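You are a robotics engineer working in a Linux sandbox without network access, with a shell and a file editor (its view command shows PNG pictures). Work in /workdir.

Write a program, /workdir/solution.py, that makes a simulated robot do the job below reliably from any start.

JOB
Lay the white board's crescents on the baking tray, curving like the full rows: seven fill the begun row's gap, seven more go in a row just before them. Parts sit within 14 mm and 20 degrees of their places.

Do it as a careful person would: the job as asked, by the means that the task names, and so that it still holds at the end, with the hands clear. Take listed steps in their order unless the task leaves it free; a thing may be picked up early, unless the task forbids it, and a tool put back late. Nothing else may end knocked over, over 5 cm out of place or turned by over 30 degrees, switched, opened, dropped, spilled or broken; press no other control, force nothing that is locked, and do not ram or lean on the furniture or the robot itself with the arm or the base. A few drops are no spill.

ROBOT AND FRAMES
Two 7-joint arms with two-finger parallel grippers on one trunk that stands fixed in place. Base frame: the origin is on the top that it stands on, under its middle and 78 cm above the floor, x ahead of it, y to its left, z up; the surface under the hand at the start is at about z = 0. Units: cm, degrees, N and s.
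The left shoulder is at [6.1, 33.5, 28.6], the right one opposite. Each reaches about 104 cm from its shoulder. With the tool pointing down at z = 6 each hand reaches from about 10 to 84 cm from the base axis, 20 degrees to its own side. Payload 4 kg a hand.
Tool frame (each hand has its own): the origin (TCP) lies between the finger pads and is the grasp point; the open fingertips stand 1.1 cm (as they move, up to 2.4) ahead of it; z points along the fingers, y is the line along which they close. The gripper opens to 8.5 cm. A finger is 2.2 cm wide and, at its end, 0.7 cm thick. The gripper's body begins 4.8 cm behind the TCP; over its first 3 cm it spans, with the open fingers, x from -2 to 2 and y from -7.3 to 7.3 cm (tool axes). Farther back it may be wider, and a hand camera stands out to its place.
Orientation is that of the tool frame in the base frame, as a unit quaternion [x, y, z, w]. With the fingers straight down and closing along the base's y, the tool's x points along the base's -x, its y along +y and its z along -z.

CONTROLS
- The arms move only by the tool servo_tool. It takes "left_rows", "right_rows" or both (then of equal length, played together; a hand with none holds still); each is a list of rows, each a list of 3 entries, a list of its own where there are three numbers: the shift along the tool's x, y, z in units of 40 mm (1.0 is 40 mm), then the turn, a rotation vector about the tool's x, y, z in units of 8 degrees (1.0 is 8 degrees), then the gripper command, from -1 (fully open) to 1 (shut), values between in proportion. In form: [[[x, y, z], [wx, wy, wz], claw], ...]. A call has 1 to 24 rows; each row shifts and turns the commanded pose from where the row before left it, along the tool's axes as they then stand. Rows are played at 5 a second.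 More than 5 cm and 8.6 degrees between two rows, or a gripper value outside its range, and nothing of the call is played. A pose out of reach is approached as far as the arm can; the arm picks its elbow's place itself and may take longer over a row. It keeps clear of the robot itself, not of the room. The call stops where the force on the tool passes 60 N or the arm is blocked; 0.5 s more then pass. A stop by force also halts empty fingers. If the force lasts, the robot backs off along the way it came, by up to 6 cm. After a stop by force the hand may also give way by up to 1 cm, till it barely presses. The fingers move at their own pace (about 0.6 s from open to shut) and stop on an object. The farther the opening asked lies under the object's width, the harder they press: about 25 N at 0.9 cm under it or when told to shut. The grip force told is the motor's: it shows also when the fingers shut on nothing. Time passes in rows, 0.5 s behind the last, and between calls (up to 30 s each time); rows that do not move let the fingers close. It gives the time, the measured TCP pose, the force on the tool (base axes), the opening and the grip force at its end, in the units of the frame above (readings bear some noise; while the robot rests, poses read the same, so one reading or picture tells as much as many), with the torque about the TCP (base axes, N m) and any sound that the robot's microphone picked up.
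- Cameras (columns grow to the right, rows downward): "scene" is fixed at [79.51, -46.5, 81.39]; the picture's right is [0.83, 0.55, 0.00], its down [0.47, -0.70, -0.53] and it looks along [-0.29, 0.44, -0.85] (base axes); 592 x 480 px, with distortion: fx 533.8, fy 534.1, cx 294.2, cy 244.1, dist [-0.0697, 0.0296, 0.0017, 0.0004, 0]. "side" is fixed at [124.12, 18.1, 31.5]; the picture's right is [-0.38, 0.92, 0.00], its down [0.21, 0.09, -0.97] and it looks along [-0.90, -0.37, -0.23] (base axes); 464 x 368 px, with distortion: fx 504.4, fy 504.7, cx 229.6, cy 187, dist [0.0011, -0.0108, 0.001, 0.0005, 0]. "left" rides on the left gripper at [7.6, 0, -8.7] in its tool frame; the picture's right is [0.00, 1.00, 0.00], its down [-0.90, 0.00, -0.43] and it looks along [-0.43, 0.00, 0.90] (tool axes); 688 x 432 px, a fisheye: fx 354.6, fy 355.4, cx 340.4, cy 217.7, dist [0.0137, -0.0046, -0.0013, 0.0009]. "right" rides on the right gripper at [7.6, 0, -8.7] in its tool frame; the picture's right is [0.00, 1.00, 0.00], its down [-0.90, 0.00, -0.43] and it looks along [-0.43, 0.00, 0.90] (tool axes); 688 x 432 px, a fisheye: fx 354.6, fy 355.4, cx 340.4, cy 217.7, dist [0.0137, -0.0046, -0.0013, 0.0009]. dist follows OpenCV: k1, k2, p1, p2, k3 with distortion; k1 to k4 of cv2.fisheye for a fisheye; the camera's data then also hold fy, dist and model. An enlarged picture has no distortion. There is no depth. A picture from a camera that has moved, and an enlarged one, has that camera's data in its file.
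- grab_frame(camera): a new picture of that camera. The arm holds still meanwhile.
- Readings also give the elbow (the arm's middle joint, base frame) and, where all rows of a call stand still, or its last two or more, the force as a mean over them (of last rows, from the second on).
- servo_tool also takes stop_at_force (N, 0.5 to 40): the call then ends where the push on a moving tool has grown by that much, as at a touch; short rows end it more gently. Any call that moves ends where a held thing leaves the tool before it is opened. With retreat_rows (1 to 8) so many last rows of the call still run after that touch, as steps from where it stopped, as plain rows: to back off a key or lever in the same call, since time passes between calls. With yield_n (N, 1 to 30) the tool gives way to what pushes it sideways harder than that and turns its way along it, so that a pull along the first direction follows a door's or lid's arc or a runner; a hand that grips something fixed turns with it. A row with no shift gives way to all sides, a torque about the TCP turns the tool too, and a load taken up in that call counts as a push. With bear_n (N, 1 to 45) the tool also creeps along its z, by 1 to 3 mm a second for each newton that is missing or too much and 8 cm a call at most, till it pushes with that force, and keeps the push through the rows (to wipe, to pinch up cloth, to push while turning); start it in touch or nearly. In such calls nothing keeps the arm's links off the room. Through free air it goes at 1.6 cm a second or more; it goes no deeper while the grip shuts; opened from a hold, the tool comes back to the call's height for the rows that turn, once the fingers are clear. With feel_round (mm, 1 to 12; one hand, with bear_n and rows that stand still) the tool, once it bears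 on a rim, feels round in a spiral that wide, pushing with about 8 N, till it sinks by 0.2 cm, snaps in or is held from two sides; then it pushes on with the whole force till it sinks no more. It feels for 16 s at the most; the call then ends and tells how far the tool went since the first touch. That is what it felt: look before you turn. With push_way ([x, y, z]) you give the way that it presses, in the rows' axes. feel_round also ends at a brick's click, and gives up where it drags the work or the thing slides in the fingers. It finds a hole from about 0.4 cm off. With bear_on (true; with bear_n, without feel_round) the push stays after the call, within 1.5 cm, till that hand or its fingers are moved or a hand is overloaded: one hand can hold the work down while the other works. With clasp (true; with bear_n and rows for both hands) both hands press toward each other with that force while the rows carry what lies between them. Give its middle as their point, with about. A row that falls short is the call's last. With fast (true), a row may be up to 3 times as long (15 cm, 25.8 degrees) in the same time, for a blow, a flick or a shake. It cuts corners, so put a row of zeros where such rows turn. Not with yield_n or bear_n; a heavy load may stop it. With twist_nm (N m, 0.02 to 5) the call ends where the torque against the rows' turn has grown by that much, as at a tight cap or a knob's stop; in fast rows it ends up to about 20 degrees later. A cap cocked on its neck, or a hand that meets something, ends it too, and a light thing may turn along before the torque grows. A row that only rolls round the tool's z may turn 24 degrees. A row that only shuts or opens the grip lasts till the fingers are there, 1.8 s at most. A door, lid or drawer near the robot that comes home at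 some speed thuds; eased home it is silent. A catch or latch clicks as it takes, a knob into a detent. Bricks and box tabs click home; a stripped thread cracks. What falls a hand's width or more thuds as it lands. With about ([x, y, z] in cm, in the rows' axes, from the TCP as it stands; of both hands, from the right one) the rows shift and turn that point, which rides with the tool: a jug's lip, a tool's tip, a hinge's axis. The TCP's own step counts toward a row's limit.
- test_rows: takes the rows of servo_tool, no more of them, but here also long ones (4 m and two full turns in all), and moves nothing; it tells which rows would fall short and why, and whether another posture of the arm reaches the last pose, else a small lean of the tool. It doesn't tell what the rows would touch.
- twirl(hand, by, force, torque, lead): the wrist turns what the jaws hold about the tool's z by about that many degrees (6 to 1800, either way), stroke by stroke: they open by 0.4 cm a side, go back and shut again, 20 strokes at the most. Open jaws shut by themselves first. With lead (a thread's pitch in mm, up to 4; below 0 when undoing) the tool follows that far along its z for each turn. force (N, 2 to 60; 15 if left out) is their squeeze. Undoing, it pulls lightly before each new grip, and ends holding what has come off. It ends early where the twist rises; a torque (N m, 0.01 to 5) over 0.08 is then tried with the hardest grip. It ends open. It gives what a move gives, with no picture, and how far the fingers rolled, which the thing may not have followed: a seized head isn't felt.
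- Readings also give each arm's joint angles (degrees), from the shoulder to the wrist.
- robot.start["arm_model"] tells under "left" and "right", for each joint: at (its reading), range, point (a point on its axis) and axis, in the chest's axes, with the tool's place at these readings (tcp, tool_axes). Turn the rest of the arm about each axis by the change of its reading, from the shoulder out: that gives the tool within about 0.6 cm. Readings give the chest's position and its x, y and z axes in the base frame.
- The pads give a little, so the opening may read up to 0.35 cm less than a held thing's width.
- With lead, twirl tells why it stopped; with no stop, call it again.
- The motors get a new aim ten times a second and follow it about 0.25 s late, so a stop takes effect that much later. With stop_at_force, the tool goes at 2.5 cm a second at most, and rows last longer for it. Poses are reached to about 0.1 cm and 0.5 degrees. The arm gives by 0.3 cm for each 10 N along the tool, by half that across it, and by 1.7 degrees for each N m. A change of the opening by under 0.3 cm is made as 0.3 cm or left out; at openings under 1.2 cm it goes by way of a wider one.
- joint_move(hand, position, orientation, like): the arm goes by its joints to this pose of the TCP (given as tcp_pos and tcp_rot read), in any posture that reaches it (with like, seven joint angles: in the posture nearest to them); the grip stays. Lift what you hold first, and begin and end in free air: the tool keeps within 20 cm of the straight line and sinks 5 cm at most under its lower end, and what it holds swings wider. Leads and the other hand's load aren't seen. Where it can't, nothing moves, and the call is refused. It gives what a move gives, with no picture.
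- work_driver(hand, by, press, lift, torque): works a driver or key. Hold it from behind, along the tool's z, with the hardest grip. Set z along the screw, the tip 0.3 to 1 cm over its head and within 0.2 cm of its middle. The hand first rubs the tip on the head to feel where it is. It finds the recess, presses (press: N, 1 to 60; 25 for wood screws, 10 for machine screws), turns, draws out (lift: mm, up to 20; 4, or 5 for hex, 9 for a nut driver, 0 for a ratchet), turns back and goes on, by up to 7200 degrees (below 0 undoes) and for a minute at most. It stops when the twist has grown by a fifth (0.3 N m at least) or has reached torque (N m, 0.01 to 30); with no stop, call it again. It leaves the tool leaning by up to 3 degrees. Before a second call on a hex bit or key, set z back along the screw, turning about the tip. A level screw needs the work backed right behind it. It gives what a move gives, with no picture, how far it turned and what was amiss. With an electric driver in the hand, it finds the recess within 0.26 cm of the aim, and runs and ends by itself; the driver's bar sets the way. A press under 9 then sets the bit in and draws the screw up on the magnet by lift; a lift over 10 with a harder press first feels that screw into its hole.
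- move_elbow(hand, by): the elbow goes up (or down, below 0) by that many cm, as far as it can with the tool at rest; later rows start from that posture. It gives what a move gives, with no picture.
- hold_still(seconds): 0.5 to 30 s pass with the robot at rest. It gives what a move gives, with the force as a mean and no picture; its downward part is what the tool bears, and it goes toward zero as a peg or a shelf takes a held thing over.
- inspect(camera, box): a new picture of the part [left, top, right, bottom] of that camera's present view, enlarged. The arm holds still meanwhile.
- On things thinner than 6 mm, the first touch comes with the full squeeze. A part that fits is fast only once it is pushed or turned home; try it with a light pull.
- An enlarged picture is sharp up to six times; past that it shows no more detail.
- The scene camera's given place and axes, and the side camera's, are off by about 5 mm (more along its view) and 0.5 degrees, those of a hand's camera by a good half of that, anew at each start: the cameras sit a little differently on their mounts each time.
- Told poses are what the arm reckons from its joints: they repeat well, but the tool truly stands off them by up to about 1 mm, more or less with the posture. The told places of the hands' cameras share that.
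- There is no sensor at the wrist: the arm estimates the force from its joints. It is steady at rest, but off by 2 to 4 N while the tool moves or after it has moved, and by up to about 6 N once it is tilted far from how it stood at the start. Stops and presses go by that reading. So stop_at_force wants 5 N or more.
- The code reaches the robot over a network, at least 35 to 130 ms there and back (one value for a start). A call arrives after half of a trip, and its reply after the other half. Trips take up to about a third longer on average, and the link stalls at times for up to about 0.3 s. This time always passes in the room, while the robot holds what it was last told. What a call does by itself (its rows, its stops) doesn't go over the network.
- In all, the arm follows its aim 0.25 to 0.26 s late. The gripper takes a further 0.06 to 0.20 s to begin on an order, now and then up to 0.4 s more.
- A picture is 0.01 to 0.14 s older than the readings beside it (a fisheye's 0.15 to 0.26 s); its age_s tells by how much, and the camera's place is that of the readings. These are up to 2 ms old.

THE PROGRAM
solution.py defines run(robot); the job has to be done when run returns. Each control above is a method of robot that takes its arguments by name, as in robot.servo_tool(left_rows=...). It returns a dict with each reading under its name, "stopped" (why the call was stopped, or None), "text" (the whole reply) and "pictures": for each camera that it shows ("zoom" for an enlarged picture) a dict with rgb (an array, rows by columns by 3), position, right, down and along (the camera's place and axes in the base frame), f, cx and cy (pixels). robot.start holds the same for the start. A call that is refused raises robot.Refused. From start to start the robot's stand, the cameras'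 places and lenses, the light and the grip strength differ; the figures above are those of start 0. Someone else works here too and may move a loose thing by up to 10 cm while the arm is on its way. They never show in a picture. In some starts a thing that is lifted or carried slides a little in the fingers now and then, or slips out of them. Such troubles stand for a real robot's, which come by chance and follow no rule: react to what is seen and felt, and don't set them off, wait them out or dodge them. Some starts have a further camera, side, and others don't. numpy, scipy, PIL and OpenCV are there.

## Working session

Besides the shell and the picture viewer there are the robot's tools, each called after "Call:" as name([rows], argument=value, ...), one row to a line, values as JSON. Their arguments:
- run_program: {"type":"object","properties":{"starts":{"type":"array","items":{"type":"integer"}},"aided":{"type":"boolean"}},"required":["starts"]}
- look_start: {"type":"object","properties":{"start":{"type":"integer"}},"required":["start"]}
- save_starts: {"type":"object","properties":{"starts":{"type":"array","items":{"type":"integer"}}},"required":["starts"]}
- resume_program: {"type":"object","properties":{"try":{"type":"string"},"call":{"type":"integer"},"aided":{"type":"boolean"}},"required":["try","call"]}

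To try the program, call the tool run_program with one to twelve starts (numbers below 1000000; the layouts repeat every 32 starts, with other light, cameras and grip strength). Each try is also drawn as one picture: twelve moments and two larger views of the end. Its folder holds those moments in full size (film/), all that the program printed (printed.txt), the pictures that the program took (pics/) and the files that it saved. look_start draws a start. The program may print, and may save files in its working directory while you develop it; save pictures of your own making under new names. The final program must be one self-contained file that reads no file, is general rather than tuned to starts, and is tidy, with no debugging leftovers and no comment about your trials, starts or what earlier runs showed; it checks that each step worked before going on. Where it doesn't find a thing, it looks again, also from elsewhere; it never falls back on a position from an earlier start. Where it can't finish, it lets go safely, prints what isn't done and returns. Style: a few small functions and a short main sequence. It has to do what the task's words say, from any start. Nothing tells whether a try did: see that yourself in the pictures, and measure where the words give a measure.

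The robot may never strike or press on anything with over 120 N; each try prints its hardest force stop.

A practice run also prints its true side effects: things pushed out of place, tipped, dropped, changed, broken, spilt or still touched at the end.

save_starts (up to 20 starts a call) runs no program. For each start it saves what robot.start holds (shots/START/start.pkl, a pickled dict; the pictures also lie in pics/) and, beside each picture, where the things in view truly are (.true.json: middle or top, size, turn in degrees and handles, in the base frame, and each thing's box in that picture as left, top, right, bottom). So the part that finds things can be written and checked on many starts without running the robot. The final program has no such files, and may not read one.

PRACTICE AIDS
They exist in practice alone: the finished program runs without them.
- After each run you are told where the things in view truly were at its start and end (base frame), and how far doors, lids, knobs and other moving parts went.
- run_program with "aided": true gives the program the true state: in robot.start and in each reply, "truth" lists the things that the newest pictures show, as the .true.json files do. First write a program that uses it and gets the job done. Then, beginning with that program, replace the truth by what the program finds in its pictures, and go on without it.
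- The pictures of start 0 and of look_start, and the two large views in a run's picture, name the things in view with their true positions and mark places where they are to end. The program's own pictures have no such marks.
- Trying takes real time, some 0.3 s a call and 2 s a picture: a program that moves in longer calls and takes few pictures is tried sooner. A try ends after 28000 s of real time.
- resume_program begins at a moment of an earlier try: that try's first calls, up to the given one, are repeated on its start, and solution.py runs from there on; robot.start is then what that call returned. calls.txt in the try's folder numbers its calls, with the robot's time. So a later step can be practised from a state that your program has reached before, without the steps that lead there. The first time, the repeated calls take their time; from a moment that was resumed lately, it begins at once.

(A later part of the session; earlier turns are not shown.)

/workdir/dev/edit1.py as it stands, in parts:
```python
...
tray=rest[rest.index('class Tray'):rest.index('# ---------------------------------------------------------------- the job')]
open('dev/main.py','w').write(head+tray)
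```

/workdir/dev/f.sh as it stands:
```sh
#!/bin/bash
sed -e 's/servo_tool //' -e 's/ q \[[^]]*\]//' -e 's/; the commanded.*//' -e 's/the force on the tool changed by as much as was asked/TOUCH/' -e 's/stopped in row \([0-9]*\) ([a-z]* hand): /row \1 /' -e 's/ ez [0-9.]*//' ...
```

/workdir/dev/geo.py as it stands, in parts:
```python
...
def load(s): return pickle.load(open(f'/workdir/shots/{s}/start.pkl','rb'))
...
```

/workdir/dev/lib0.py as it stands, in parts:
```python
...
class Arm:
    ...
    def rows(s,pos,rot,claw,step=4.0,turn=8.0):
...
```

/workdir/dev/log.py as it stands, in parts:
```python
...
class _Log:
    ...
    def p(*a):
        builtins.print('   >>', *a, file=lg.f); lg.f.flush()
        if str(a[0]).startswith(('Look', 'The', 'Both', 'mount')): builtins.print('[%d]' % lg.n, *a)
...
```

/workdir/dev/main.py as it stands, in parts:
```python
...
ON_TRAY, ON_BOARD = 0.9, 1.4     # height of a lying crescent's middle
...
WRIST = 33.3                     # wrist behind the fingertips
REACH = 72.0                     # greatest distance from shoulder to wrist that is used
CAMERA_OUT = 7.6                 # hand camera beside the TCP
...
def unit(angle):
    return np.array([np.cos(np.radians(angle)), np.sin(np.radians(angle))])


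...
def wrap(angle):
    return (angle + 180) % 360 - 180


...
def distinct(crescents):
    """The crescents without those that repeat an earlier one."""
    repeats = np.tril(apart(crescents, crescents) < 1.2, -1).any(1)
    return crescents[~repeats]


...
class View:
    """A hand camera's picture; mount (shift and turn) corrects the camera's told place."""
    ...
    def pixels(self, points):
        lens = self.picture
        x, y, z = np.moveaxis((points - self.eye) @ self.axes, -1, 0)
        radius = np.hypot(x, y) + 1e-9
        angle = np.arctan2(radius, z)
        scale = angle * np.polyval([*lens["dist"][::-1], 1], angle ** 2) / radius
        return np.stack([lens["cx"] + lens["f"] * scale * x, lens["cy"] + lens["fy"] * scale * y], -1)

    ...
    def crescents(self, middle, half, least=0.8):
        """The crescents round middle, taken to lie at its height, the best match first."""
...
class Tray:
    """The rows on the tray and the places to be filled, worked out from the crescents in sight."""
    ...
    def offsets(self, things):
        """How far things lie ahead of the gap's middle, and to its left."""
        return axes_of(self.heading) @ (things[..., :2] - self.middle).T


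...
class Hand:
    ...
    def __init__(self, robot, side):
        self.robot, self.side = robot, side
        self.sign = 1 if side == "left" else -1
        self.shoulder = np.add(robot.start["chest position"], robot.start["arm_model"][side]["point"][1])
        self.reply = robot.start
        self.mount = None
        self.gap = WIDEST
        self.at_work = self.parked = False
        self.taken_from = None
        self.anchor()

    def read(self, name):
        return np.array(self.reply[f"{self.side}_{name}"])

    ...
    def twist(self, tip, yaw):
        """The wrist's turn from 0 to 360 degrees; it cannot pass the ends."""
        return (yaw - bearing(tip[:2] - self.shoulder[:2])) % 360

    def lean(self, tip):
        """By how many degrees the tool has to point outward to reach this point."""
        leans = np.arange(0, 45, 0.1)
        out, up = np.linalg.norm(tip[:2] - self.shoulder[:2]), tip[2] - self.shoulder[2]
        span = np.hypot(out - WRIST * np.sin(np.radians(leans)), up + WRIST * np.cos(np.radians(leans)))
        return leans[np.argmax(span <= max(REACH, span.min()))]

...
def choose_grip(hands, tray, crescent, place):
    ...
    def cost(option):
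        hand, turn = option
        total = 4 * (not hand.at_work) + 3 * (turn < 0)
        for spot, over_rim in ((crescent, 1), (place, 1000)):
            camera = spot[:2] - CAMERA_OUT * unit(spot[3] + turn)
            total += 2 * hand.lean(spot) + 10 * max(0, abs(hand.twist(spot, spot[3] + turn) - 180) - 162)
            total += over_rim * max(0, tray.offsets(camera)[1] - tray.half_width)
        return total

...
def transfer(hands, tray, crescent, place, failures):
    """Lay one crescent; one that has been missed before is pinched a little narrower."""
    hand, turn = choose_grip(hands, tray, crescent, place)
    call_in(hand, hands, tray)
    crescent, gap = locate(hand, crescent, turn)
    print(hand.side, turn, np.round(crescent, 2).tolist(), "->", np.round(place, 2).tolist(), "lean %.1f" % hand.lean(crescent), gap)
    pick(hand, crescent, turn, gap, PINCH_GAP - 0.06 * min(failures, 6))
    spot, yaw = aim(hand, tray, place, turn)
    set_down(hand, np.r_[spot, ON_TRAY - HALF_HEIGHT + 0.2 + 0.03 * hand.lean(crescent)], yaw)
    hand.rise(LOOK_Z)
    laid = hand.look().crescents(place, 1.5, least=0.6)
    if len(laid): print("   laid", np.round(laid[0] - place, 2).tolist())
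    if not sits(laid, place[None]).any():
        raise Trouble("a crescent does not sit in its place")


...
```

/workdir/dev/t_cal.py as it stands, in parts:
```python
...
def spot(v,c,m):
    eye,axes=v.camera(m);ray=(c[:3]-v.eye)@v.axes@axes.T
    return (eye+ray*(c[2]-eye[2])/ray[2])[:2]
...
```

```bash
cd /workdir && python3 - <<'E'
s=open('dev/main.py').read()
s=s.replace('''REACH = 72.0 ''','''REACH = 72.8 ''')
s=s.replace('''        self.shoulder = np.add(robot.start["chest position"], robot.start["arm_model"][side]["point"][1])
''','''        joints = robot.start["arm_model"][side]["point"]
        self.shoulder = np.add(robot.start["chest position"], [*joints[0][:2], joints[1][2]])
''')
s=s.replace('''            total += 2 * hand.lean(spot) + 10 * max''','''            uneven = abs(unit(hand.twist(spot, spot[3]))[0])
            total += (2 + 3 * uneven) * hand.lean(spot) + 10 * max''')
s=s.replace('PINCH_GAP - 0.06 * min(failures, 6))','PINCH_GAP - 0.06 * np.clip(failures - 1, 0, 6))')
open('dev/main.py','w').write(s)
E
cat dev/main.py dev/log.py > solution.py; python3 -c "import solution"; python3 - <<'E'
import pickle,numpy as np
for i in (0,3,8,21):
    s=pickle.load(open(f'/workdir/shots/{i}/start.pkl','rb'))
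    print(s['chest position'],s['chest axes'],[s['arm_model'][h]['point'][:2] for h in ('left','right')])
E
```

```text
[-0.0, -0.01, 28.59] [[1.0, 0.0, 0.0], [0.0, 1.0, 0.0], [0.0, 0.0, 1.0]] [[[6.0, 33.0, -12.83], [6.07, 33.53, 0.0]], [[6.0, -33.0, -12.83], [5.67, -33.42, 0.0]]]
[0.01, -0.03, 28.59] [[1.0, 0.0, 0.0], [0.0, 1.0, 0.0], [0.0, 0.0, 1.0]] [[[6.0, 33.0, -12.83], [6.01, 33.54, 0.0]], [[6.0, -33.0, -12.83], [5.94, -33.53, 0.0]]]
[0.01, -0.01, 28.58] [[1.0, 0.0, 0.0], [0.0, 1.0, 0.0], [0.0, 0.0, 1.0]] [[[6.0, 33.0, -12.83], [6.33, 33.43, 0.0]], [[6.0, -33.0, -12.83], [6.5, -32.79, 0.0]]]
[-0.02, 0.0, 28.58] [[1.0, 0.0, 0.0], [0.0, 1.0, 0.0], [0.0, 0.0, 1.0]] [[[6.0, 33.0, -12.83], [6.02, 33.54, 0.0]], [[6.0, -33.0, -12.83], [5.81, -33.5, 0.0]]]
```

Call:
run_program(starts=[47,35,8], aided=true)

```text
start 47: the program ran to its end; ended at 402 s after 256 calls; force stops 0; side effects: none; picture: runs/017_start47/film.png
truly, at the start (base frame, cm): shaped crescent middle [62.4, -22.4, 1.4], turned 33.0 degrees; shaped crescent middle [62.7, -15.3, 1.4], turned 133.0 degrees; shaped crescent middle [63.3, -9.0, 1.4], turned 145.0 degrees; shaped crescent middle [63.9, -2.2, 1.4], turned 37.0 degrees; shaped crescent middle [64.7, 4.2, 1.4], turned 37.0 degrees; shaped crescent middle [67.5, -22.8, 1.4], turned 40.0 degrees; shaped crescent middle [68.1, -16.0, 1.4], turned 138.0 degrees; shaped crescent middle [68.6, -9.7, 1.4], turned 47.0 degrees; shaped crescent middle [69.4, -2.9, 1.4], turned 144.0 degrees; shaped crescent middle [70.1, 3.9, 1.4], turned 47.0 degrees; shaped crescent middle [73.4, -19.4, 1.4], turned 116.0 degrees; shaped crescent middle [74.1, -13.4, 1.4], turned 141.0 degrees; shaped crescent middle [74.4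, -6.3, 1.4], turned 63.0 degrees; shaped crescent middle [75.2, 0.2, 1.4], turned 139.0 degrees; mixer speed slider middle [43.2, 16.9, 15.4], slid to 0.0 (shut 0.0, open 2.4); dough crescent middle [47.9, -23.2, 0.9]
truly, at the end (base frame, cm): shaped crescent middle [48.4, -19.5, 0.9], turned 82.0 degrees; shaped crescent middle [48.8, -11.7, 0.9], turned 81.0 degrees; shaped crescent middle [49.4, -3.9, 0.9], turned 81.0 degrees; shaped crescent middle [49.6, -0.2, 0.9], turned 80.0 degrees; shaped crescent middle [50.0, 3.8, 0.9], turned 82.0 degrees; shaped crescent middle [48.7, -15.5, 0.9], turned 81.0 degrees; shaped crescent middle [51.9, -15.7, 0.9], turned 81.0 degrees; shaped crescent middle [49.2, -7.8, 0.9], turned 81.0 degrees; shaped crescent middle [52.7, -4.2, 0.9], turned 81.0 degrees; shaped crescent middle [53.2, 3.6, 0.9], turned 81.0 degrees; shaped crescent middle [51.6, -19.7, 0.9], turned 81.0 degrees; shaped crescent middle [52.2, -12.0, 0.9], turned 80.0 degrees; shaped crescent middle [52.4, -8.1, 0.9], turned 81.0 degrees; shaped crescent middle [53.0, -0.1, 0.9], turned 81.0 degrees; shaping board middle [69.2, -9.5, 0.6], turned 85.0 degrees; mixer speed slider middle [43.2, 16.9, 15.4], slid to 0.0 (shut 0.0, open 2.4)
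truly, parts that move: mixer speed slider slides from 0 (shut) to 24 (open) mm: 0 at the start, 0 to 0 on the way, 0 at the end
[11] mount [-0.27  0.21 -0.89] [-0.26  0.49 -1.25]
[90] mount [ 0.03 -0.17 -0.58] [-0.24  0.04 -0.58]
[256] Both rows are laid.

start 35: the program ran to its end; ended at 415 s after 258 calls; force stops 0; side effects: crescent tipped; picture: runs/017_start35/film.png
truly, at the start (base frame, cm): shaped crescent middle [62.4, -13.4, 1.4], turned 35.0 degrees; shaped crescent middle [62.4, -6.3, 1.4], turned 135.0 degrees; shaped crescent middle [62.7, 0.0, 1.4], turned 147.0 degrees; shaped crescent middle [63.0, 6.9, 1.4], turned 39.0 degrees; shaped crescent middle [63.6, 13.2, 1.4], turned 39.0 degrees; shaped crescent middle [67.4, -13.6, 1.4], turned 43.0 degrees; shaped crescent middle [67.8, -6.8, 1.4], turned 140.0 degrees; shaped crescent middle [68.0, -0.4, 1.4], turned 49.0 degrees; shaped crescent middle [68.5, 6.3, 1.4], turned 147.0 degrees; shaped crescent middle [69.0, 13.2, 1.4], turned 49.0 degrees; shaped crescent middle [73.2, -10.0, 1.4], turned 119.0 degrees; shaped crescent middle [73.7, -3.9, 1.4], turned 143.0 degrees; shaped crescent middle [73.7, 3.2, 1.4], turned 66.0 degrees; shaped crescent middle [74.3, 9.7, 1.4], turned 141.0 degrees; mixer speed slider middle [41.6, 25.0, 15.4], slid to 0.0 (shut 0.0, open 2.4); hand mixer middle [44.5, 25.2, 7.5], turned 91.0 degrees
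truly, at the end (base frame, cm): shaped crescent middle [48.5, -6.9, 0.9], turned 84.0 degrees; shaped crescent middle [48.6, 0.6, 0.9], turned 83.0 degrees; shaped crescent middle [48.8, 4.6, 0.9], turned 83.0 degrees; shaped crescent middle [48.8, 8.5, 0.9], turned 84.0 degrees; shaped crescent middle [48.9, 12.2, 0.9], turned 84.0 degrees; shaped crescent middle [48.5, -10.8, 0.9], turned 83.0 degrees; shaped crescent middle [48.6, -3.0, 0.9], turned 84.0 degrees; shaped crescent middle [51.9, -3.3, 0.9], turned 83.0 degrees; shaped crescent middle [52.0, 4.4, 0.9], turned 83.0 degrees; shaped crescent middle [52.3, 12.1, 0.9], turned 83.0 degrees; shaped crescent middle [51.8, -10.9, 0.9], turned 84.0 degrees; shaped crescent middle [51.6, -7.0, 0.9], turned 82.0 degrees; shaped crescent middle [51.9, 0.6, 0.9], turned 85.0 degrees; shaped crescent middle [52.1, 8.3, 0.9], turned 84.0 degrees; shaping board middle [68.6, -0.1, 0.6], turned 88.0 degrees; mixer speed slider middle [41.6, 25.0, 15.4], slid to 0.0 (shut 0.0, open 2.4)
truly, parts that move: mixer speed slider slides from 0 (shut) to 24 (open) mm: 0 at the start, 0 to 0 on the way, 0 at the end
[10] mount [ 0.04  0.09 -0.26] [-0.02 -0.23 -0.63]
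[74] mount [ 0.08  0.   -0.08] [ 0.16 -0.22  0.28]
[258] Both rows are laid.

start 8: the program ran to its end; ended at 338 s after 232 calls; force stops 0; side effects: none; picture: runs/017_start8/film.png
truly, at the start (base frame, cm): shaped crescent middle [59.3, -40.5, 1.4], turned 31.0 degrees; shaped crescent middle [59.7, -33.4, 1.4], turned 132.0 degrees; shaped crescent middle [60.4, -27.1, 1.4], turned 143.0 degrees; shaped crescent middle [61.2, -20.3, 1.4], turned 35.0 degrees; shaped crescent middle [62.2, -14.0, 1.4], turned 35.0 degrees; shaped crescent middle [64.3, -41.0, 1.4], turned 39.0 degrees; shaped crescent middle [65.1, -34.2, 1.4], turned 136.0 degrees; shaped crescent middle [65.7, -27.9, 1.4], turned 46.0 degrees; shaped crescent middle [66.7, -21.1, 1.4], turned 143.0 degrees; shaped crescent middle [67.5, -14.3, 1.4], turned 46.0 degrees; shaped crescent middle [70.3, -37.8, 1.4], turned 115.0 degrees; shaped crescent middle [71.2, -31.7, 1.4], turned 139.0 degrees; shaped crescent middle [71.6, -24.6, 1.4], turned 62.0 degrees; shaped crescent middle [72.6, -18.2, 1.4], turned 138.0 degrees; mixer speed slider middle [41.0, -0.8, 15.4], slid to 0.0 (shut 0.0, open 2.4); hand mixer middle [43.9, -0.8, 7.5], turned 88.0 degrees
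truly, at the end (base frame, cm): shaped crescent middle [45.7, -33.3, 0.9], turned 80.0 degrees; shaped crescent middle [46.3, -25.5, 0.9], turned 81.0 degrees; shaped crescent middle [46.7, -21.7, 0.9], turned 81.0 degrees; shaped crescent middle [47.1, -17.9, 0.9], turned 81.0 degrees; shaped crescent middle [47.5, -14.0, 0.9], turned 80.0 degrees; shaped crescent middle [45.3, -37.2, 0.9], turned 81.0 degrees; shaped crescent middle [46.0, -29.4, 0.9], turned 80.0 degrees; shaped crescent middle [49.3, -29.6, 0.9], turned 80.0 degrees; shaped crescent middle [50.0, -22.0, 0.9], turned 82.0 degrees; shaped crescent middle [50.8, -14.3, 0.9], turned 79.0 degrees; shaped crescent middle [48.6, -37.5, 0.9], turned 80.0 degrees; shaped crescent middle [48.9, -33.6, 0.9], turned 81.0 degrees; shaped crescent middle [49.6, -25.9, 0.9], turned 80.0 degrees; shaped crescent middle [50.4, -18.1, 0.9], turned 80.0 degrees; shaping board middle [65.9, -27.6, 0.6], turned 84.0 degrees; mixer speed slider middle [41.0, -0.8, 15.4], slid to 0.0 (shut 0.0, open 2.4)
truly, parts that move: mixer speed slider slides from 0 (shut) to 24 (open) mm: 0 at the start, 0 to 0 on the way, 0 at the end
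[10] mount [0.11 0.32 0.07] [-0.06  0.07 -0.45]
[232] Both rows are laid.
```

View /workdir/runs/017_start35/film.png

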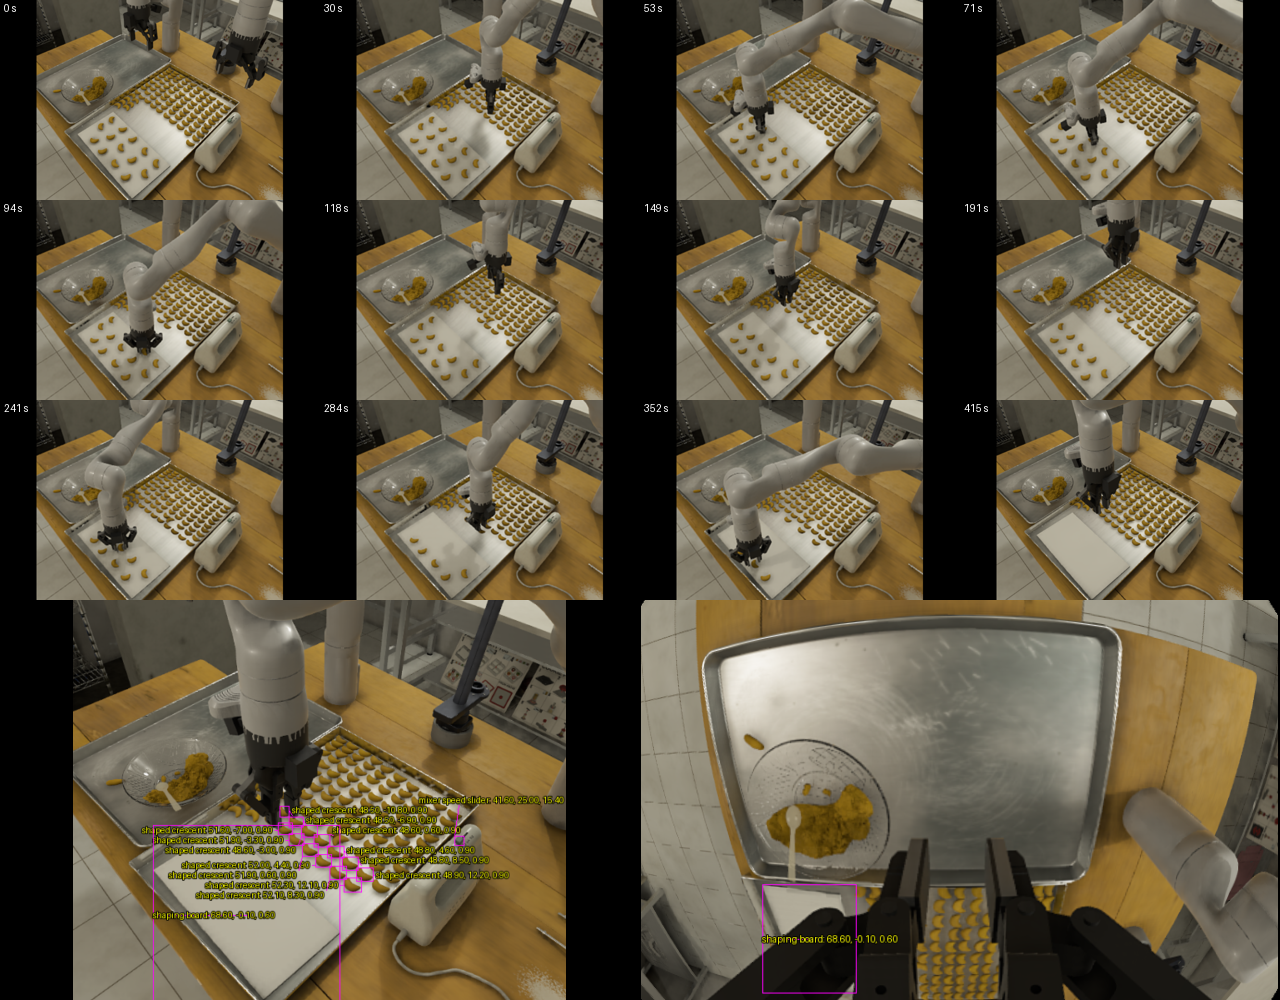

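```bash
cd /workdir && grep 'truth: \[(\|>>' runs/017_start35/log.txt | cut -c1-170 | tail -n +4 | paste -sd' ' | tr -s ' ' | sed 's/>> \(left\|right\)/\n\1/g; s/grab_frame [a-z]* new truth://g' | cut -c1-260; ls runs/017_start35/pics | tail -12 | paste -sd' '; ls runs/017_start35/film
```

```text
 
left 90 [62.47, -6.23, 1.4, 50.57] -> [48.8, 0.68, 0.9, -1.79] lean 0.0 3.0 27  [(55.5, 0.4, 3.1, 83.0, 0), (63.0, 6.8, 1.4, 39.0, 0), (68.0, -0.5, 1.4, 49.0, 0), (73.7, 3.1, 1.4, 66.0, 0)] >> in hand 0.01 -0.1 33  [(48.6, 0.6, 0.9, 83.0, 0)] >> laid [-0.02, -
left 90 [62.8, 0.1, 1.4, 62.27] -> [48.92, 4.55, 0.9, -1.79] lean 0.0 3.0 42  [(55.7, 4.3, 3.1, 84.0, 1), (67.4, -13.7, 1.4, 43.0, 0), (73.2, -10.1, 1.4, 119.0, 0)] >> in hand 0.01 0.7 48  [(48.8, 4.6, 0.9, 83.0, 0)] >> laid [0.07, 0.07, 0.0, -1.53] 
left 90 [63.29, 6.87, 1.4, 314.99] -> [49.05, 8.42, 0.9, -1.79] lean 0.0 3.0 57  [(55.8, 8.0, 3.1, 82.0, 0)] >> in hand -0.17 -1.6 63  [(48.8, 8.5, 0.9, 84.0, 0)] >> laid [-0.02, 0.13, 0.0, 1.36] >> mount [ 0.08 0. -0.08] [ 0.16 -0.22 0.28] 
right 90 [62.28, -13.66, 1.4, 310.13] -> [48.56, -7.07, 0.9, -1.79] lean 0.0 3.0 83  [(55.5, -7.1, 3.2, 86.0, 0)] >> in hand 0.04 1.4 89  [(48.5, -6.9, 0.9, 84.0, 0)] >> laid [-0.0, 0.01, 0.0, 1.16] 
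left 90 [63.8, 13.19, 1.4, 315.02] -> [49.17, 12.29, 0.9, -1.79] lean 0.0 3.0 101  [(55.9, 12.0, 3.0, 83.0, 0), (67.4, -13.7, 1.4, 42.0, 0), (68.6, 6.3, 1.4, 147.0, 0), (69.0, 13.1, 1.4, 49.0, 0), (73.7, -4.0, 1.4, 143.0, >> in hand -0.08 -1.6 107  [(48.9, 12.
right 90 [67.42, -13.8, 1.4, 317.34] -> [48.44, -10.94, 0.9, -1.79] lean 0.0 3.0 119  [(55.3, -11.0, 3.1, 84.0, 0)] >> in hand -0.03 0.5 125  [(48.5, -10.8, 0.9, 83.0, 0)] >> laid [0.1, 0.02, 0.0, 0.54] 
right 90 [67.88, -6.83, 1.4, 54.85] -> [48.68, -3.19, 0.9, -1.79] lean 0.0 3.0 134  [(55.6, -3.3, 3.2, 85.0, 1)] >> in hand -0.01 0.5 140  [(48.6, -3.0, 0.9, 84.0, 0)] >> laid [0.02, 0.08, 0.0, 1.63] 
right 90 [68.1, -0.58, 1.4, 324.32] -> [51.98, -3.3, 0.9, -1.79] lean 0.0 3.0 149  [(55.6, -3.4, 3.2, 82.0, 0)] >> in hand -0.05 -1.1 155  [(51.9, -3.3, 0.9, 83.0, 0)] >> laid [0.02, -0.05, 0.0, -0.03] 
left 90 [68.65, 6.44, 1.4, 62.09] -> [52.22, 4.45, 0.9, -1.79] lean 0.0 3.0 167  [(55.7, 4.4, 3.1, 84.0, 0)] >> in hand 0.1 0.2 173  [(52.0, 4.4, 0.9, 83.0, 0)] >> laid [0.01, 0.0, 0.0, 0.93] 
left 90 [69.25, 13.17, 1.4, 324.87] -> [52.46, 12.19, 0.9, -1.79] lean 0.0 3.0 182  [(55.9, 12.0, 3.1, 83.0, 0)] >> in hand -0.04 -0.3 188  [(52.3, 12.1, 0.9, 83.0, 0)] >> laid [-0.02, -0.03, 0.0, 0.72] 
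right 90 [73.29, -10.07, 1.4, 33.71] -> [51.74, -11.04, 0.9, -1.79] lean 0.0 3.0 200  [(55.3, -11.1, 3.2, 85.0, 1), (74.0, -3.8, 1.4, 143.0, 0), (73.8, 3.3, 1.4, 66.0, 0), (74.4, 9.8, 1.4, 142.0, 0)] >> in hand -0.06 0.4 206  [(51.8, -10.9, 0.9, 84.0, 0)] >> l
left 90 [73.96, 3.27, 1.4, 341.55] -> [52.1, 0.57, 0.9, -1.79] lean 2.9 3.0 218  [(55.5, 0.4, 3.0, 83.0, 3), (74.5, 9.8, 1.4, 142.0, 0)] >> in hand -0.11 -0.8 224  [(51.9, 0.6, 0.9, 85.0, 0)] >> laid [0.03, 0.1, 0.0, 2.18] 
left 90 [74.17, -3.8, 1.4, 59.09] -> [51.86, -7.17, 0.9, -1.79] lean 8.5 3.0 233  [(55.2, -7.4, 2.9, 84.0, 8)] >> in hand -0.1 2.1 239  [(51.6, -7.0, 0.9, 82.0, 0)] >> laid [-0.02, 0.18, 0.0, -0.49] 
left 90 [74.58, 9.94, 1.4, 57.1] -> [52.34, 8.32, 0.9, -1.79] lean 0.0 3.0 248  [(55.8, 8.2, 3.1, 83.0, 0)] >> in hand 0.02 -0.6 254  [(52.1, 8.3, 0.9, 84.0, 0)] >> laid [-0.01, 0.07, 0.0, 1.56] >> 0 loose, 0 empty >> Both rows are laid.
278_left.json 278_left.png 281_left.json 281_left.png 288_left.json 288_left.png 294_left.json 294_left.png 297_left.json 297_left.png 299_left.json 299_left.png
00_0s.png
01_30s.png
02_53s.png
03_71s.png
04_94s.png
05_118s.png
06_149s.png
07_191s.png
08_241s.png
09_284s.png
10_352s.png
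11_415s.png
```

```bash
cd /workdir && ls runs/017_start35/pics | grep png | head -14 | paste -sd' '; python3 - <<'E'
from PIL import Image
import glob
d='runs/017_start35/pics/'
fs=sorted(glob.glob(d+'*_left.png'))
sel=[fs[5],fs[6],fs[-2],fs[-1]];print(sel)
im=Image.new('RGB',(1376,864))
for k,f in enumerate(sel): im.paste(Image.open(f),(688*(k%2),432*(k//2)))
im.save('dev/t.png')
E
python3 - <<'E'
import json,glob
for f in glob.glob('/workdir/shots/3/pics/*.true.json'):
    j=json.load(open(f))
    j=j if isinstance(j,list) else j.get('things',j)
    print(f[-20:],[(x['name'],x.get('centre'),x.get('yaw'),x.get('tilt')) for x in j if x['name']!='shaped crescent'])
E
```

```text
000_left.png 000_right.png 000_scene.png 000_side.png 006_left.png 009_left.png 011_left.png 014_left.png 016_left.png 019_left.png 021_left.png 024_left.png 026_left.png 035_left.png
['runs/017_start35/pics/016_left.png', 'runs/017_start35/pics/019_left.png', 'runs/017_start35/pics/297_left.png', 'runs/017_start35/pics/299_left.png']
s/000_side.true.json [('mixer speed slider', [41.7, 25.0, 15.4], None, None), ('hand mixer', [44.6, 25.2, 7.5], 91.0, 0)]
/000_scene.true.json [('mixer speed slider', [41.7, 25.0, 15.4], None, None), ('hand mixer', [44.6, 25.2, 7.5], 91.0, 0)]
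/000_right.true.json [('mixer speed slider', [41.7, 25.0, 15.4], None, None), ('hand mixer', [44.6, 25.2, 7.5], 91.0, 0)]
s/000_left.true.json [('mixer speed slider', [41.7, 25.0, 15.4], None, None), ('hand mixer', [44.6, 25.2, 7.5], 91.0, 0)]
```

View /workdir/dev/t.png

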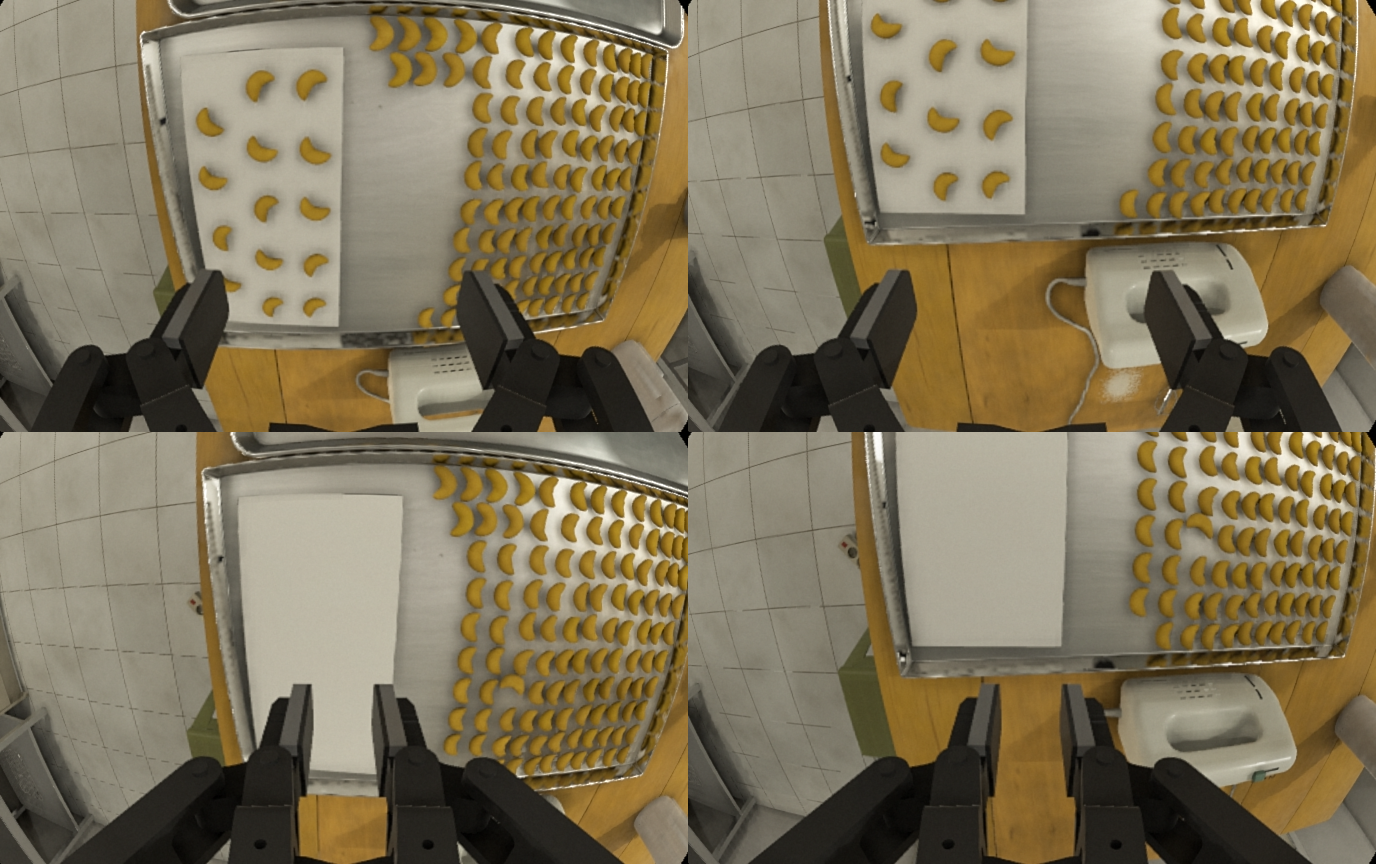

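```bash
cd /workdir && sed -n '/^41 /,/^49 /p;/^56 /,/^63 /p' runs/017_start35/log.txt | dev/f.sh; ls runs/017_start35/pics | grep png | sed -n '14,24p' | paste -sd' '; python3 - <<'E'
from PIL import Image
import glob
d='runs/017_start35/pics/'
fs=sorted(glob.glob(d+'*_left.png'))
sel=[fs[11],fs[13],fs[14],fs[17]];print(sel)
im=Image.new('RGB',(1376,864))
for k,f in enumerate(sel): im.paste(Image.open(f),(688*(k%2),432*(k//2)))
im.save('dev/t.png')
E
```

```text
41 left 10 t 77.4 [55.9, 4.34, 4.97] F [0.8, 0.1, 1.0] gap 1.96 gf 0.7  
42 grab_frame left new truth: [(55.7, 4.3, 3.1, 84.0, 1), (67.4, -13.7, 1.4, 43.0, 0), (73.2, -10.1, 1.4, 119.0, 0)]
   >>    in hand 0.01 0.7
43 left 4 t 79.0 [48.89, 4.55, 4.96] F [0.9, 0.2, 2.0] gap 1.96 gf 0.2  
44 left 6 t 80.8 [48.93, 4.54, 2.85] F [0.6, 0.7, 1.6] gap 1.96 gf 0.8  
45 left 2 t 81.8 [48.95, 4.55, 2.85] F [0.6, 0.6, -0.1] gap 2.27 gf 0.0  
46 left 5 t 83.4 [48.92, 4.57, 4.97] F [1.0, -0.3, -0.9] gap 2.27 gf 0.1  
47 left 2 t 84.4 [48.94, 4.54, 7.35] F [1.0, -0.8, -0.8] gap 2.27 gf 0.0  
48 grab_frame left new truth: [(48.8, 4.6, 0.9, 83.0, 0)]
   >>    laid [0.07, 0.07, 0.0, -1.53]
49 left 8 t 86.8 [63.37, 7.06, 7.27] F [1.3, 0.1, 0.7] gap 2.96 gf 0.0  
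56 left 7 t 97.9 [56.01, 8.14, 5.0] F [2.1, 1.4, 1.1] gap 2.0 gf 0.4  
57 grab_frame left new truth: [(55.8, 8.0, 3.1, 82.0, 0)]
   >>    in hand -0.17 -1.6
58 left 4 t 99.5 [49.06, 8.59, 4.98] F [1.8, -0.8, 0.7] gap 2.0 gf 0.9  
59 left 6 t 101.3 [49.04, 8.62, 2.82] F [1.6, 0.0, 2.2] gap 2.0 gf 0.9  
60 left 2 t 102.3 [49.04, 8.61, 2.83] F [1.6, -0.1, 2.3] gap 2.27 gf 0.1  
61 left 5 t 103.9 [49.06, 8.58, 4.92] F [1.7, -1.3, 1.0] gap 2.27 gf 0.1  
62 left 2 t 104.8 [49.03, 8.61, 7.39] F [0.4, 0.7, 0.6] gap 2.27 gf 0.0  
63 grab_frame left new truth: [(48.8, 8.5, 0.9, 84.0, 0)]
035_left.png 043_left.png 045_left.png 054_left.png 061_left.png 063_left.png 072_left.png 080_left.png 087_right.png 089_right.png 091_right.png
['runs/017_start35/pics/043_left.png', 'runs/017_start35/pics/054_left.png', 'runs/017_start35/pics/061_left.png', 'runs/017_start35/pics/080_left.png']
```

View /workdir/dev/t.png

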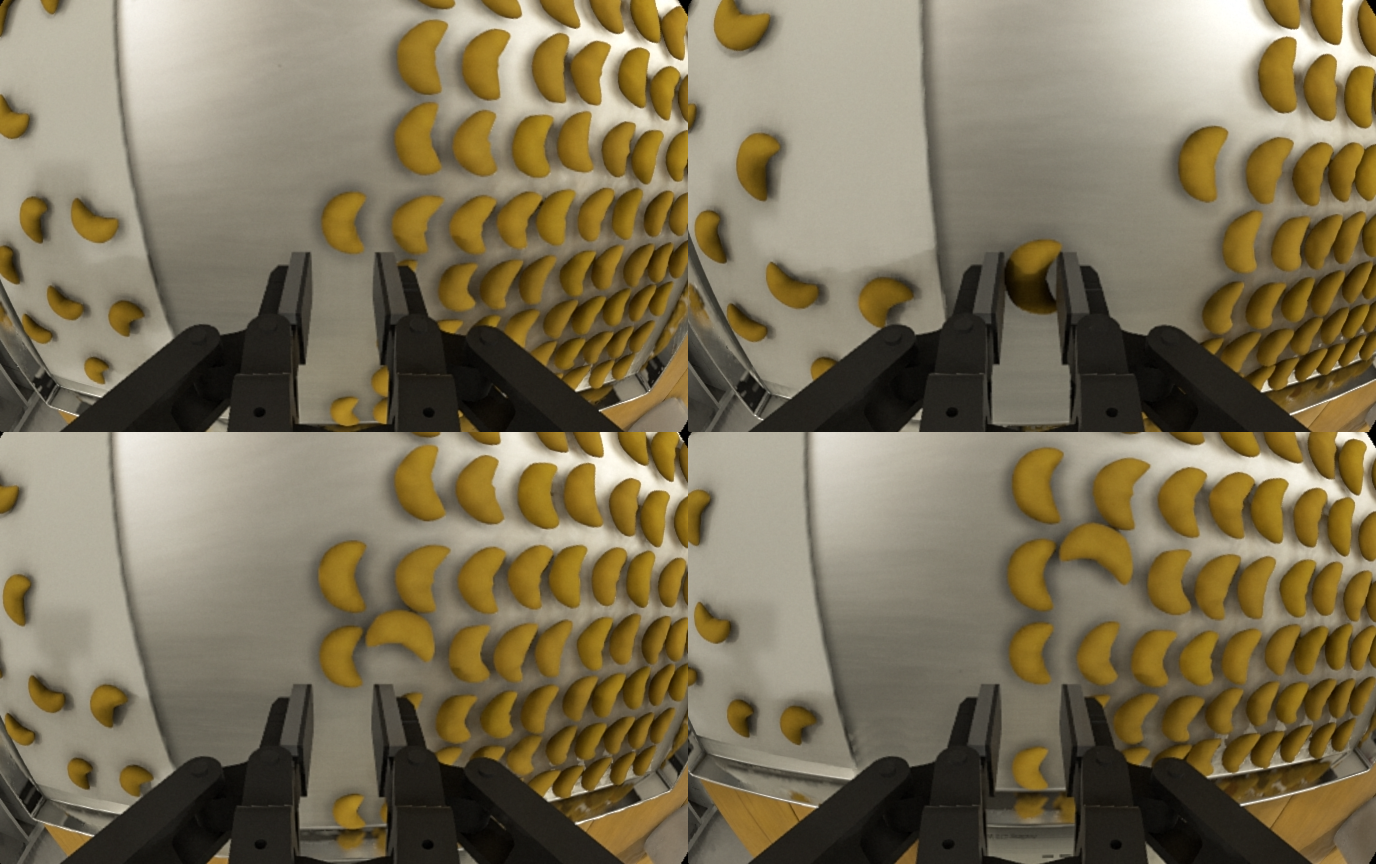

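```bash
cd /workdir && cat > dev/rows.py <<'E'
import sys,json,numpy as np
sys.path.insert(0,'dev')
from main import *
from PIL import Image
def load(p):
    j=json.load(open(p[:-4]+'.json'));j['rgb']=np.array(Image.open(p).convert('RGB'))
    for k in('position','right','down','along'): j[k]=np.array(j[k])
    return j
if __name__=='__main__':
    d='runs/017_start35/pics/'
    print({k:v for k,v in load(d+'016_left.png').items() if k!='rgb'})
    mount=np.r_[0.04,0.09,-0.26,np.radians([-0.02,-0.23,-0.63])]
    seen=[View(load(d+n+'_left.png'),mount).crescents(np.array([60,0,ON_TRAY]),26,least=.7) for n in('016','019')]
    c=distinct(np.concatenate([seen[0][seen[0][:,1]<1.5],seen[1][seen[1][:,1]>-.5]]))
    t=Tray(c);a,b=t.offsets(t.rows)
    col=np.round(b/3.87).astype(int)
    for k in sorted(set(col)):
        i=np.flatnonzero(col==k);i=i[np.argsort(-a[i])][:7]
        print(k,' '.join('(%5.2f %5.2f %3d)'%(a[j],b[j]-3.87*k,wrap(t.rows[j,3]-t.heading)) for j in i))
E
python3 dev/rows.py
```

```text
{'position': array([ 58.87, -15.12,  36.08]), 'right': array([-0.9994,  0.0302, -0.0113]), 'down': array([0.0226, 0.9068, 0.4211]), 'along': array([ 0.023 ,  0.4206, -0.9069]), 'f': 354.6, 'cx': 340.4, 'cy': 217.7, 'fy': 355.4, 'dist': [0.0137, -0.0046, -0.0013, 0.0009], 'model': 'fisheye', 'age_s': 0.205}
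-5 ( 7.38  0.78 -177) ( 4.70  0.72 179) ( 2.07  0.47 -172) (-1.02  0.37 -175) (-3.60  0.12  -5) (-7.53 -0.08   7) (-10.23 -0.18  -3)
-4 ( 5.41  0.45 -178) ( 2.92  0.23 -179) (-0.00 -0.02 -172) (-2.89 -0.03   0) (-6.64 -0.37  -4) (-10.09 -0.46   9) (-13.11 -0.69  -1)
-3 (-3.23 -0.20   4) (-6.44 -0.22   3) (-9.67 -0.44   7) (-12.75 -0.79  10)
-2 (-3.06 -0.26   0) (-5.92 -0.27  -2) (-9.47 -0.60   0) (-11.81 -0.86  -4)
-1 (-3.14 -0.38  12) (-5.96 -0.35  12) (-8.96 -0.48  11) (-11.62 -0.86  17)
0 (-3.32 -0.11  -7) (-6.32 -0.11  -3) (-8.96 -0.48  -9) (-11.24 -0.59   5) (-14.13 -0.89  -9)
1 (-2.81 -0.11  13) (-6.14  0.07  18) (-8.66 -0.20 -15) (-11.02 -0.28   0) (-14.10 -0.60   3)
2 (-2.90  0.08   7) (-5.90  0.12   5) (-8.73  0.17  16) (-11.17 -0.18   0) (-14.36 -0.97 -23)
3 (-2.90  0.12   2) (-5.53 -0.00  -5) (-8.52 -0.04  -9) (-11.33 -0.42   5) (-14.19 -0.84   2)
4 ( 0.00  0.02   5) (-3.24 -0.04 -10) (-5.95 -0.11  -5) (-8.82 -0.29 -10) (-11.11 -0.62  11) (-13.96 -0.90 -20)
```

```bash
cd /workdir && cat > dev/rows2.py <<'E'
import sys,glob,re
from rows import *
def mounts(run):
    out={};side=None
    for l in open(run+'/log.txt'):
        m=re.match(r'\d+ \w+ (left|right)',l)
        if m: side=m[1]
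        if '>> mount' in l:
            v=[float(x) for x in re.findall(r'-?\d+\.\d*',l)];out[side]=np.r_[v[:3],np.radians(v[3:])]
    return out
def surveys(run):
    M=mounts(run);ps=[p for p in sorted(glob.glob(run+'/pics/*t.png')) if '000_' not in p]
    hi=[p for p in ps if load(p)['position'][2]>33 and np.hypot(*load(p)['along'][:2])>0]
    return M,hi
for run in sys.argv[1:]:
    M,hi=surveys(run)
    def get(ps):
        vs=[View(load(p),M[p.split('_')[-1][:-4]]) for p in ps]
        return [v.crescents(np.r_[v.eye[:2]+15*v.axes[:2,2]/.43,ON_TRAY],26,least=.6) for v in vs]
    s0=get(hi[:1])[0];s1=get(hi[-2:-1])[0]
    t=Tray(distinct(np.r_[s0,get(hi[1:2])[0]]))
    print(run)
    for s in(s0,s1):
        a,b=t.offsets(s);i=np.flatnonzero((abs(a+3)<1.2)&(abs(b)<17));i=i[np.argsort(b[i])]
        print(' '.join('(%5.2f %6.2f %3d)'%(a[j],b[j],wrap(s[j,3]-t.heading)) for j in i))
E
cd /workdir && PYTHONPATH=dev python3 dev/rows2.py runs/017_start35 runs/017_start47 runs/017_start8; PYTHONPATH=dev python3 - <<'E'
from rows import *
d='runs/017_start35/pics/'
mount=np.r_[0.04,0.09,-0.26,np.radians([-0.02,-0.23,-0.63])]
ims=[]
for n in('009','014','054'):
    v=View(load(d+n+'_left.png'),mount)
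    g=np.moveaxis(np.mgrid[-150:150,-420:420],0,-1)*0.03
    pts=np.pad(g,((0,0),(0,0),(0,1)))+[46,4.5,0.9]
    im=cv2.remap(v.picture['rgb'],v.pixels(pts).astype(np.float32),None,cv2.INTER_LINEAR)
    for x,y in((48.8,.68),(48.93,4.55),(49.04,8.6),(49.17,12.3)):
        P=lambda X,Y:(int((Y-4.5)/.03+420),int((X-46)/.03+150))
        cv2.rectangle(im,P(x-.98,y-1.1),P(x-1.68,y+1.1),(255,0,0),1)
    print(n,np.round(v.crescents(np.array([46,4.5,.9]),1.5,.6),2))
    ims.append(im)
Image.fromarray(np.vstack(ims)).save('dev/t.png')
E
```

```text
Traceback (most recent call last):
  File "/workdir/dev/rows2.py", line 2, in <module>
    from rows import *
  File "/workdir/dev/rows.py", line 3, in <module>
    from main import *
  File "/workdir/dev/main.py", line 8, in <module>
    import cv2
ModuleNotFoundError: No module named 'cv2'
Traceback (most recent call last):
  File "<stdin>", line 1, in <module>
  File "/workdir/dev/rows.py", line 3, in <module>
    from main import *
  File "/workdir/dev/main.py", line 8, in <module>
    import cv2
ModuleNotFoundError: No module named 'cv2'
```

View /workdir/dev/t.png

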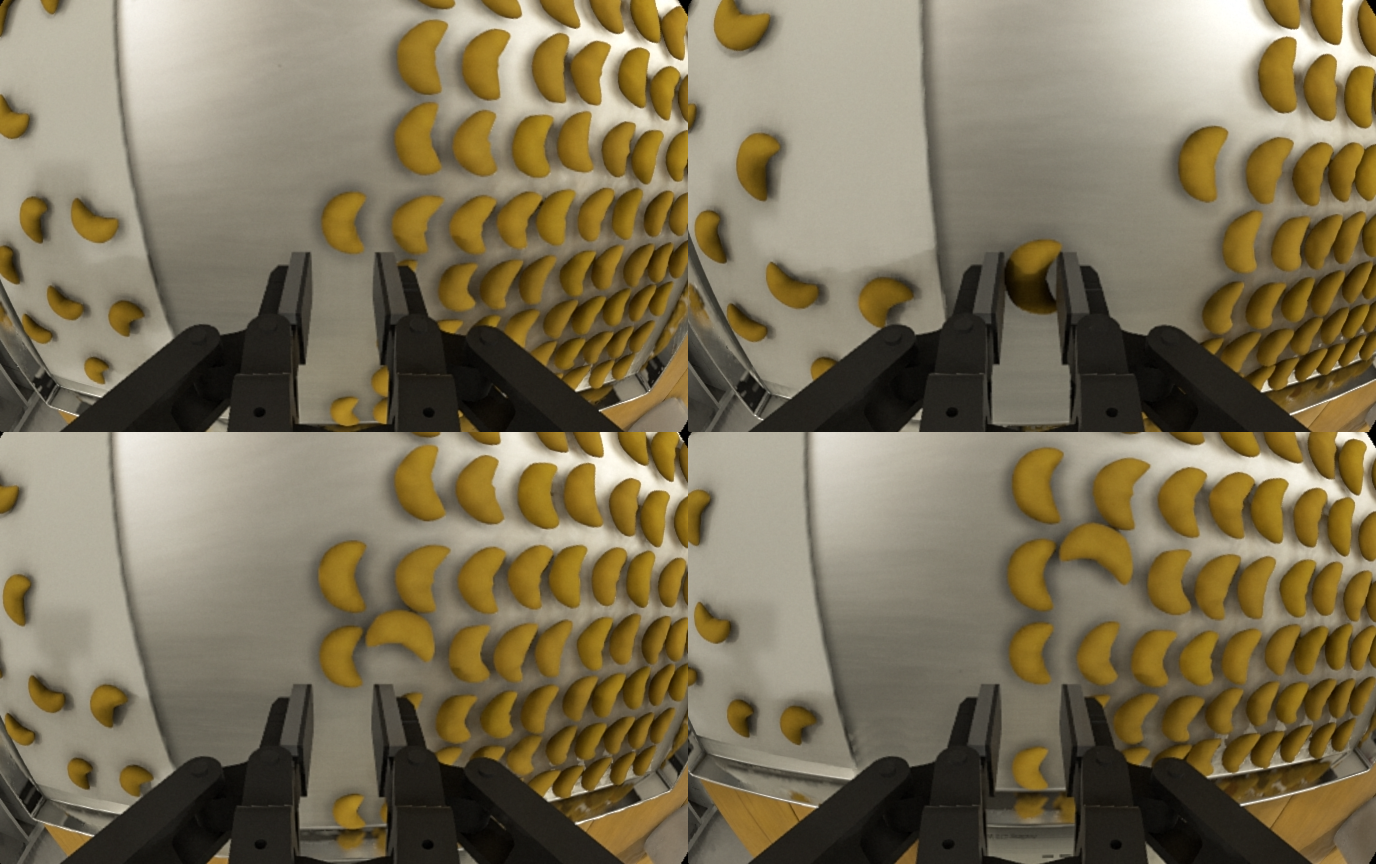

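```bash
cd /workdir && python3 dev/rows2.py runs/017_start35 runs/017_start47 runs/017_start8; python3 - <<'E'
import sys;sys.path.insert(0,'dev')
from rows import *
d='runs/017_start35/pics/'
mount=np.r_[0.04,0.09,-0.26,np.radians([-0.02,-0.23,-0.63])]
ims=[]
for n in('009','014','054'):
    v=View(load(d+n+'_left.png'),mount)
    g=np.moveaxis(np.mgrid[-120:120,-420:420],0,-1)*0.03
    pts=np.pad(g,((0,0),(0,0),(0,1)))+[46,4.5,0.9]
    im=cv2.remap(v.picture['rgb'],v.pixels(pts).astype(np.float32),None,cv2.INTER_LINEAR)
    for x,y in((48.8,.68),(48.93,4.55),(49.04,8.6),(49.17,12.3)):
        P=lambda X,Y:(int((Y-4.5)/.03+420),int((X-46)/.03+120))
        cv2.rectangle(im,P(x-.98,y-1.1),P(x-1.68,y+1.1),(255,0,0),1)
    print(n,np.round(v.crescents(np.array([46,4.5,.9]),1.5,.6),2))
    ims.append(im)
Image.fromarray(np.vstack(ims)).save('dev/t2.png')
E
```

```text
runs/017_start35
(-2.88 -15.50   0) (-3.20 -11.79   4) (-3.01  -7.99   0) (-3.08  -4.25  11) (-3.24  -0.10  -7) (-2.86   3.74  12) (-2.94   7.81   6) (-2.92  11.76   3) (-3.18  15.52  -4)
(-2.85 -15.56   0) (-3.16 -11.84   3) (-2.99  -8.01   1) (-3.04  -4.29  11) (-3.17  -0.09  -6) (-2.75   2.46 -107) (-3.04   7.71   7) (-3.10  11.71   1)
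runs/017_start47
(-2.89 -15.48  -1) (-3.23 -11.72   4) (-3.04  -7.95   0) (-3.11  -4.22  10) (-3.26  -0.08  -7) (-2.89   3.77  11) (-2.97   7.83   6) (-2.94  11.80   4) (-3.22  15.66  -2)
(-3.27 -15.38  -1) (-3.51 -11.62   2) (-3.24  -7.80  -1) (-2.22  -4.29  35) (-3.30   0.13  -9) (-2.94   4.04   8) (-3.04   8.10   4) (-2.98  11.93  -2)
runs/017_start8
(-2.89 -15.50   0) (-3.20 -11.78   3) (-3.03  -7.98   1) (-3.07  -4.24   9) (-3.23  -0.12  -8) (-2.87   3.74  12) (-2.96   7.82   6) (-2.93  11.73   1) (-3.22  15.56  -5)
(-2.86 -15.56   0) (-3.19 -11.84   4) (-3.00  -8.04   0) (-3.06  -4.29  10) (-3.21  -0.23  -9) (-2.93   3.71  10) (-3.08   7.72   9) (-3.12  11.64   5) (-3.19  15.36 -10)
009 [[45.78  4.69  0.9  10.66]]
014 [[45.78  4.67  0.9  10.84]]
054 [[45.77  4.55  0.9  11.23]]
```

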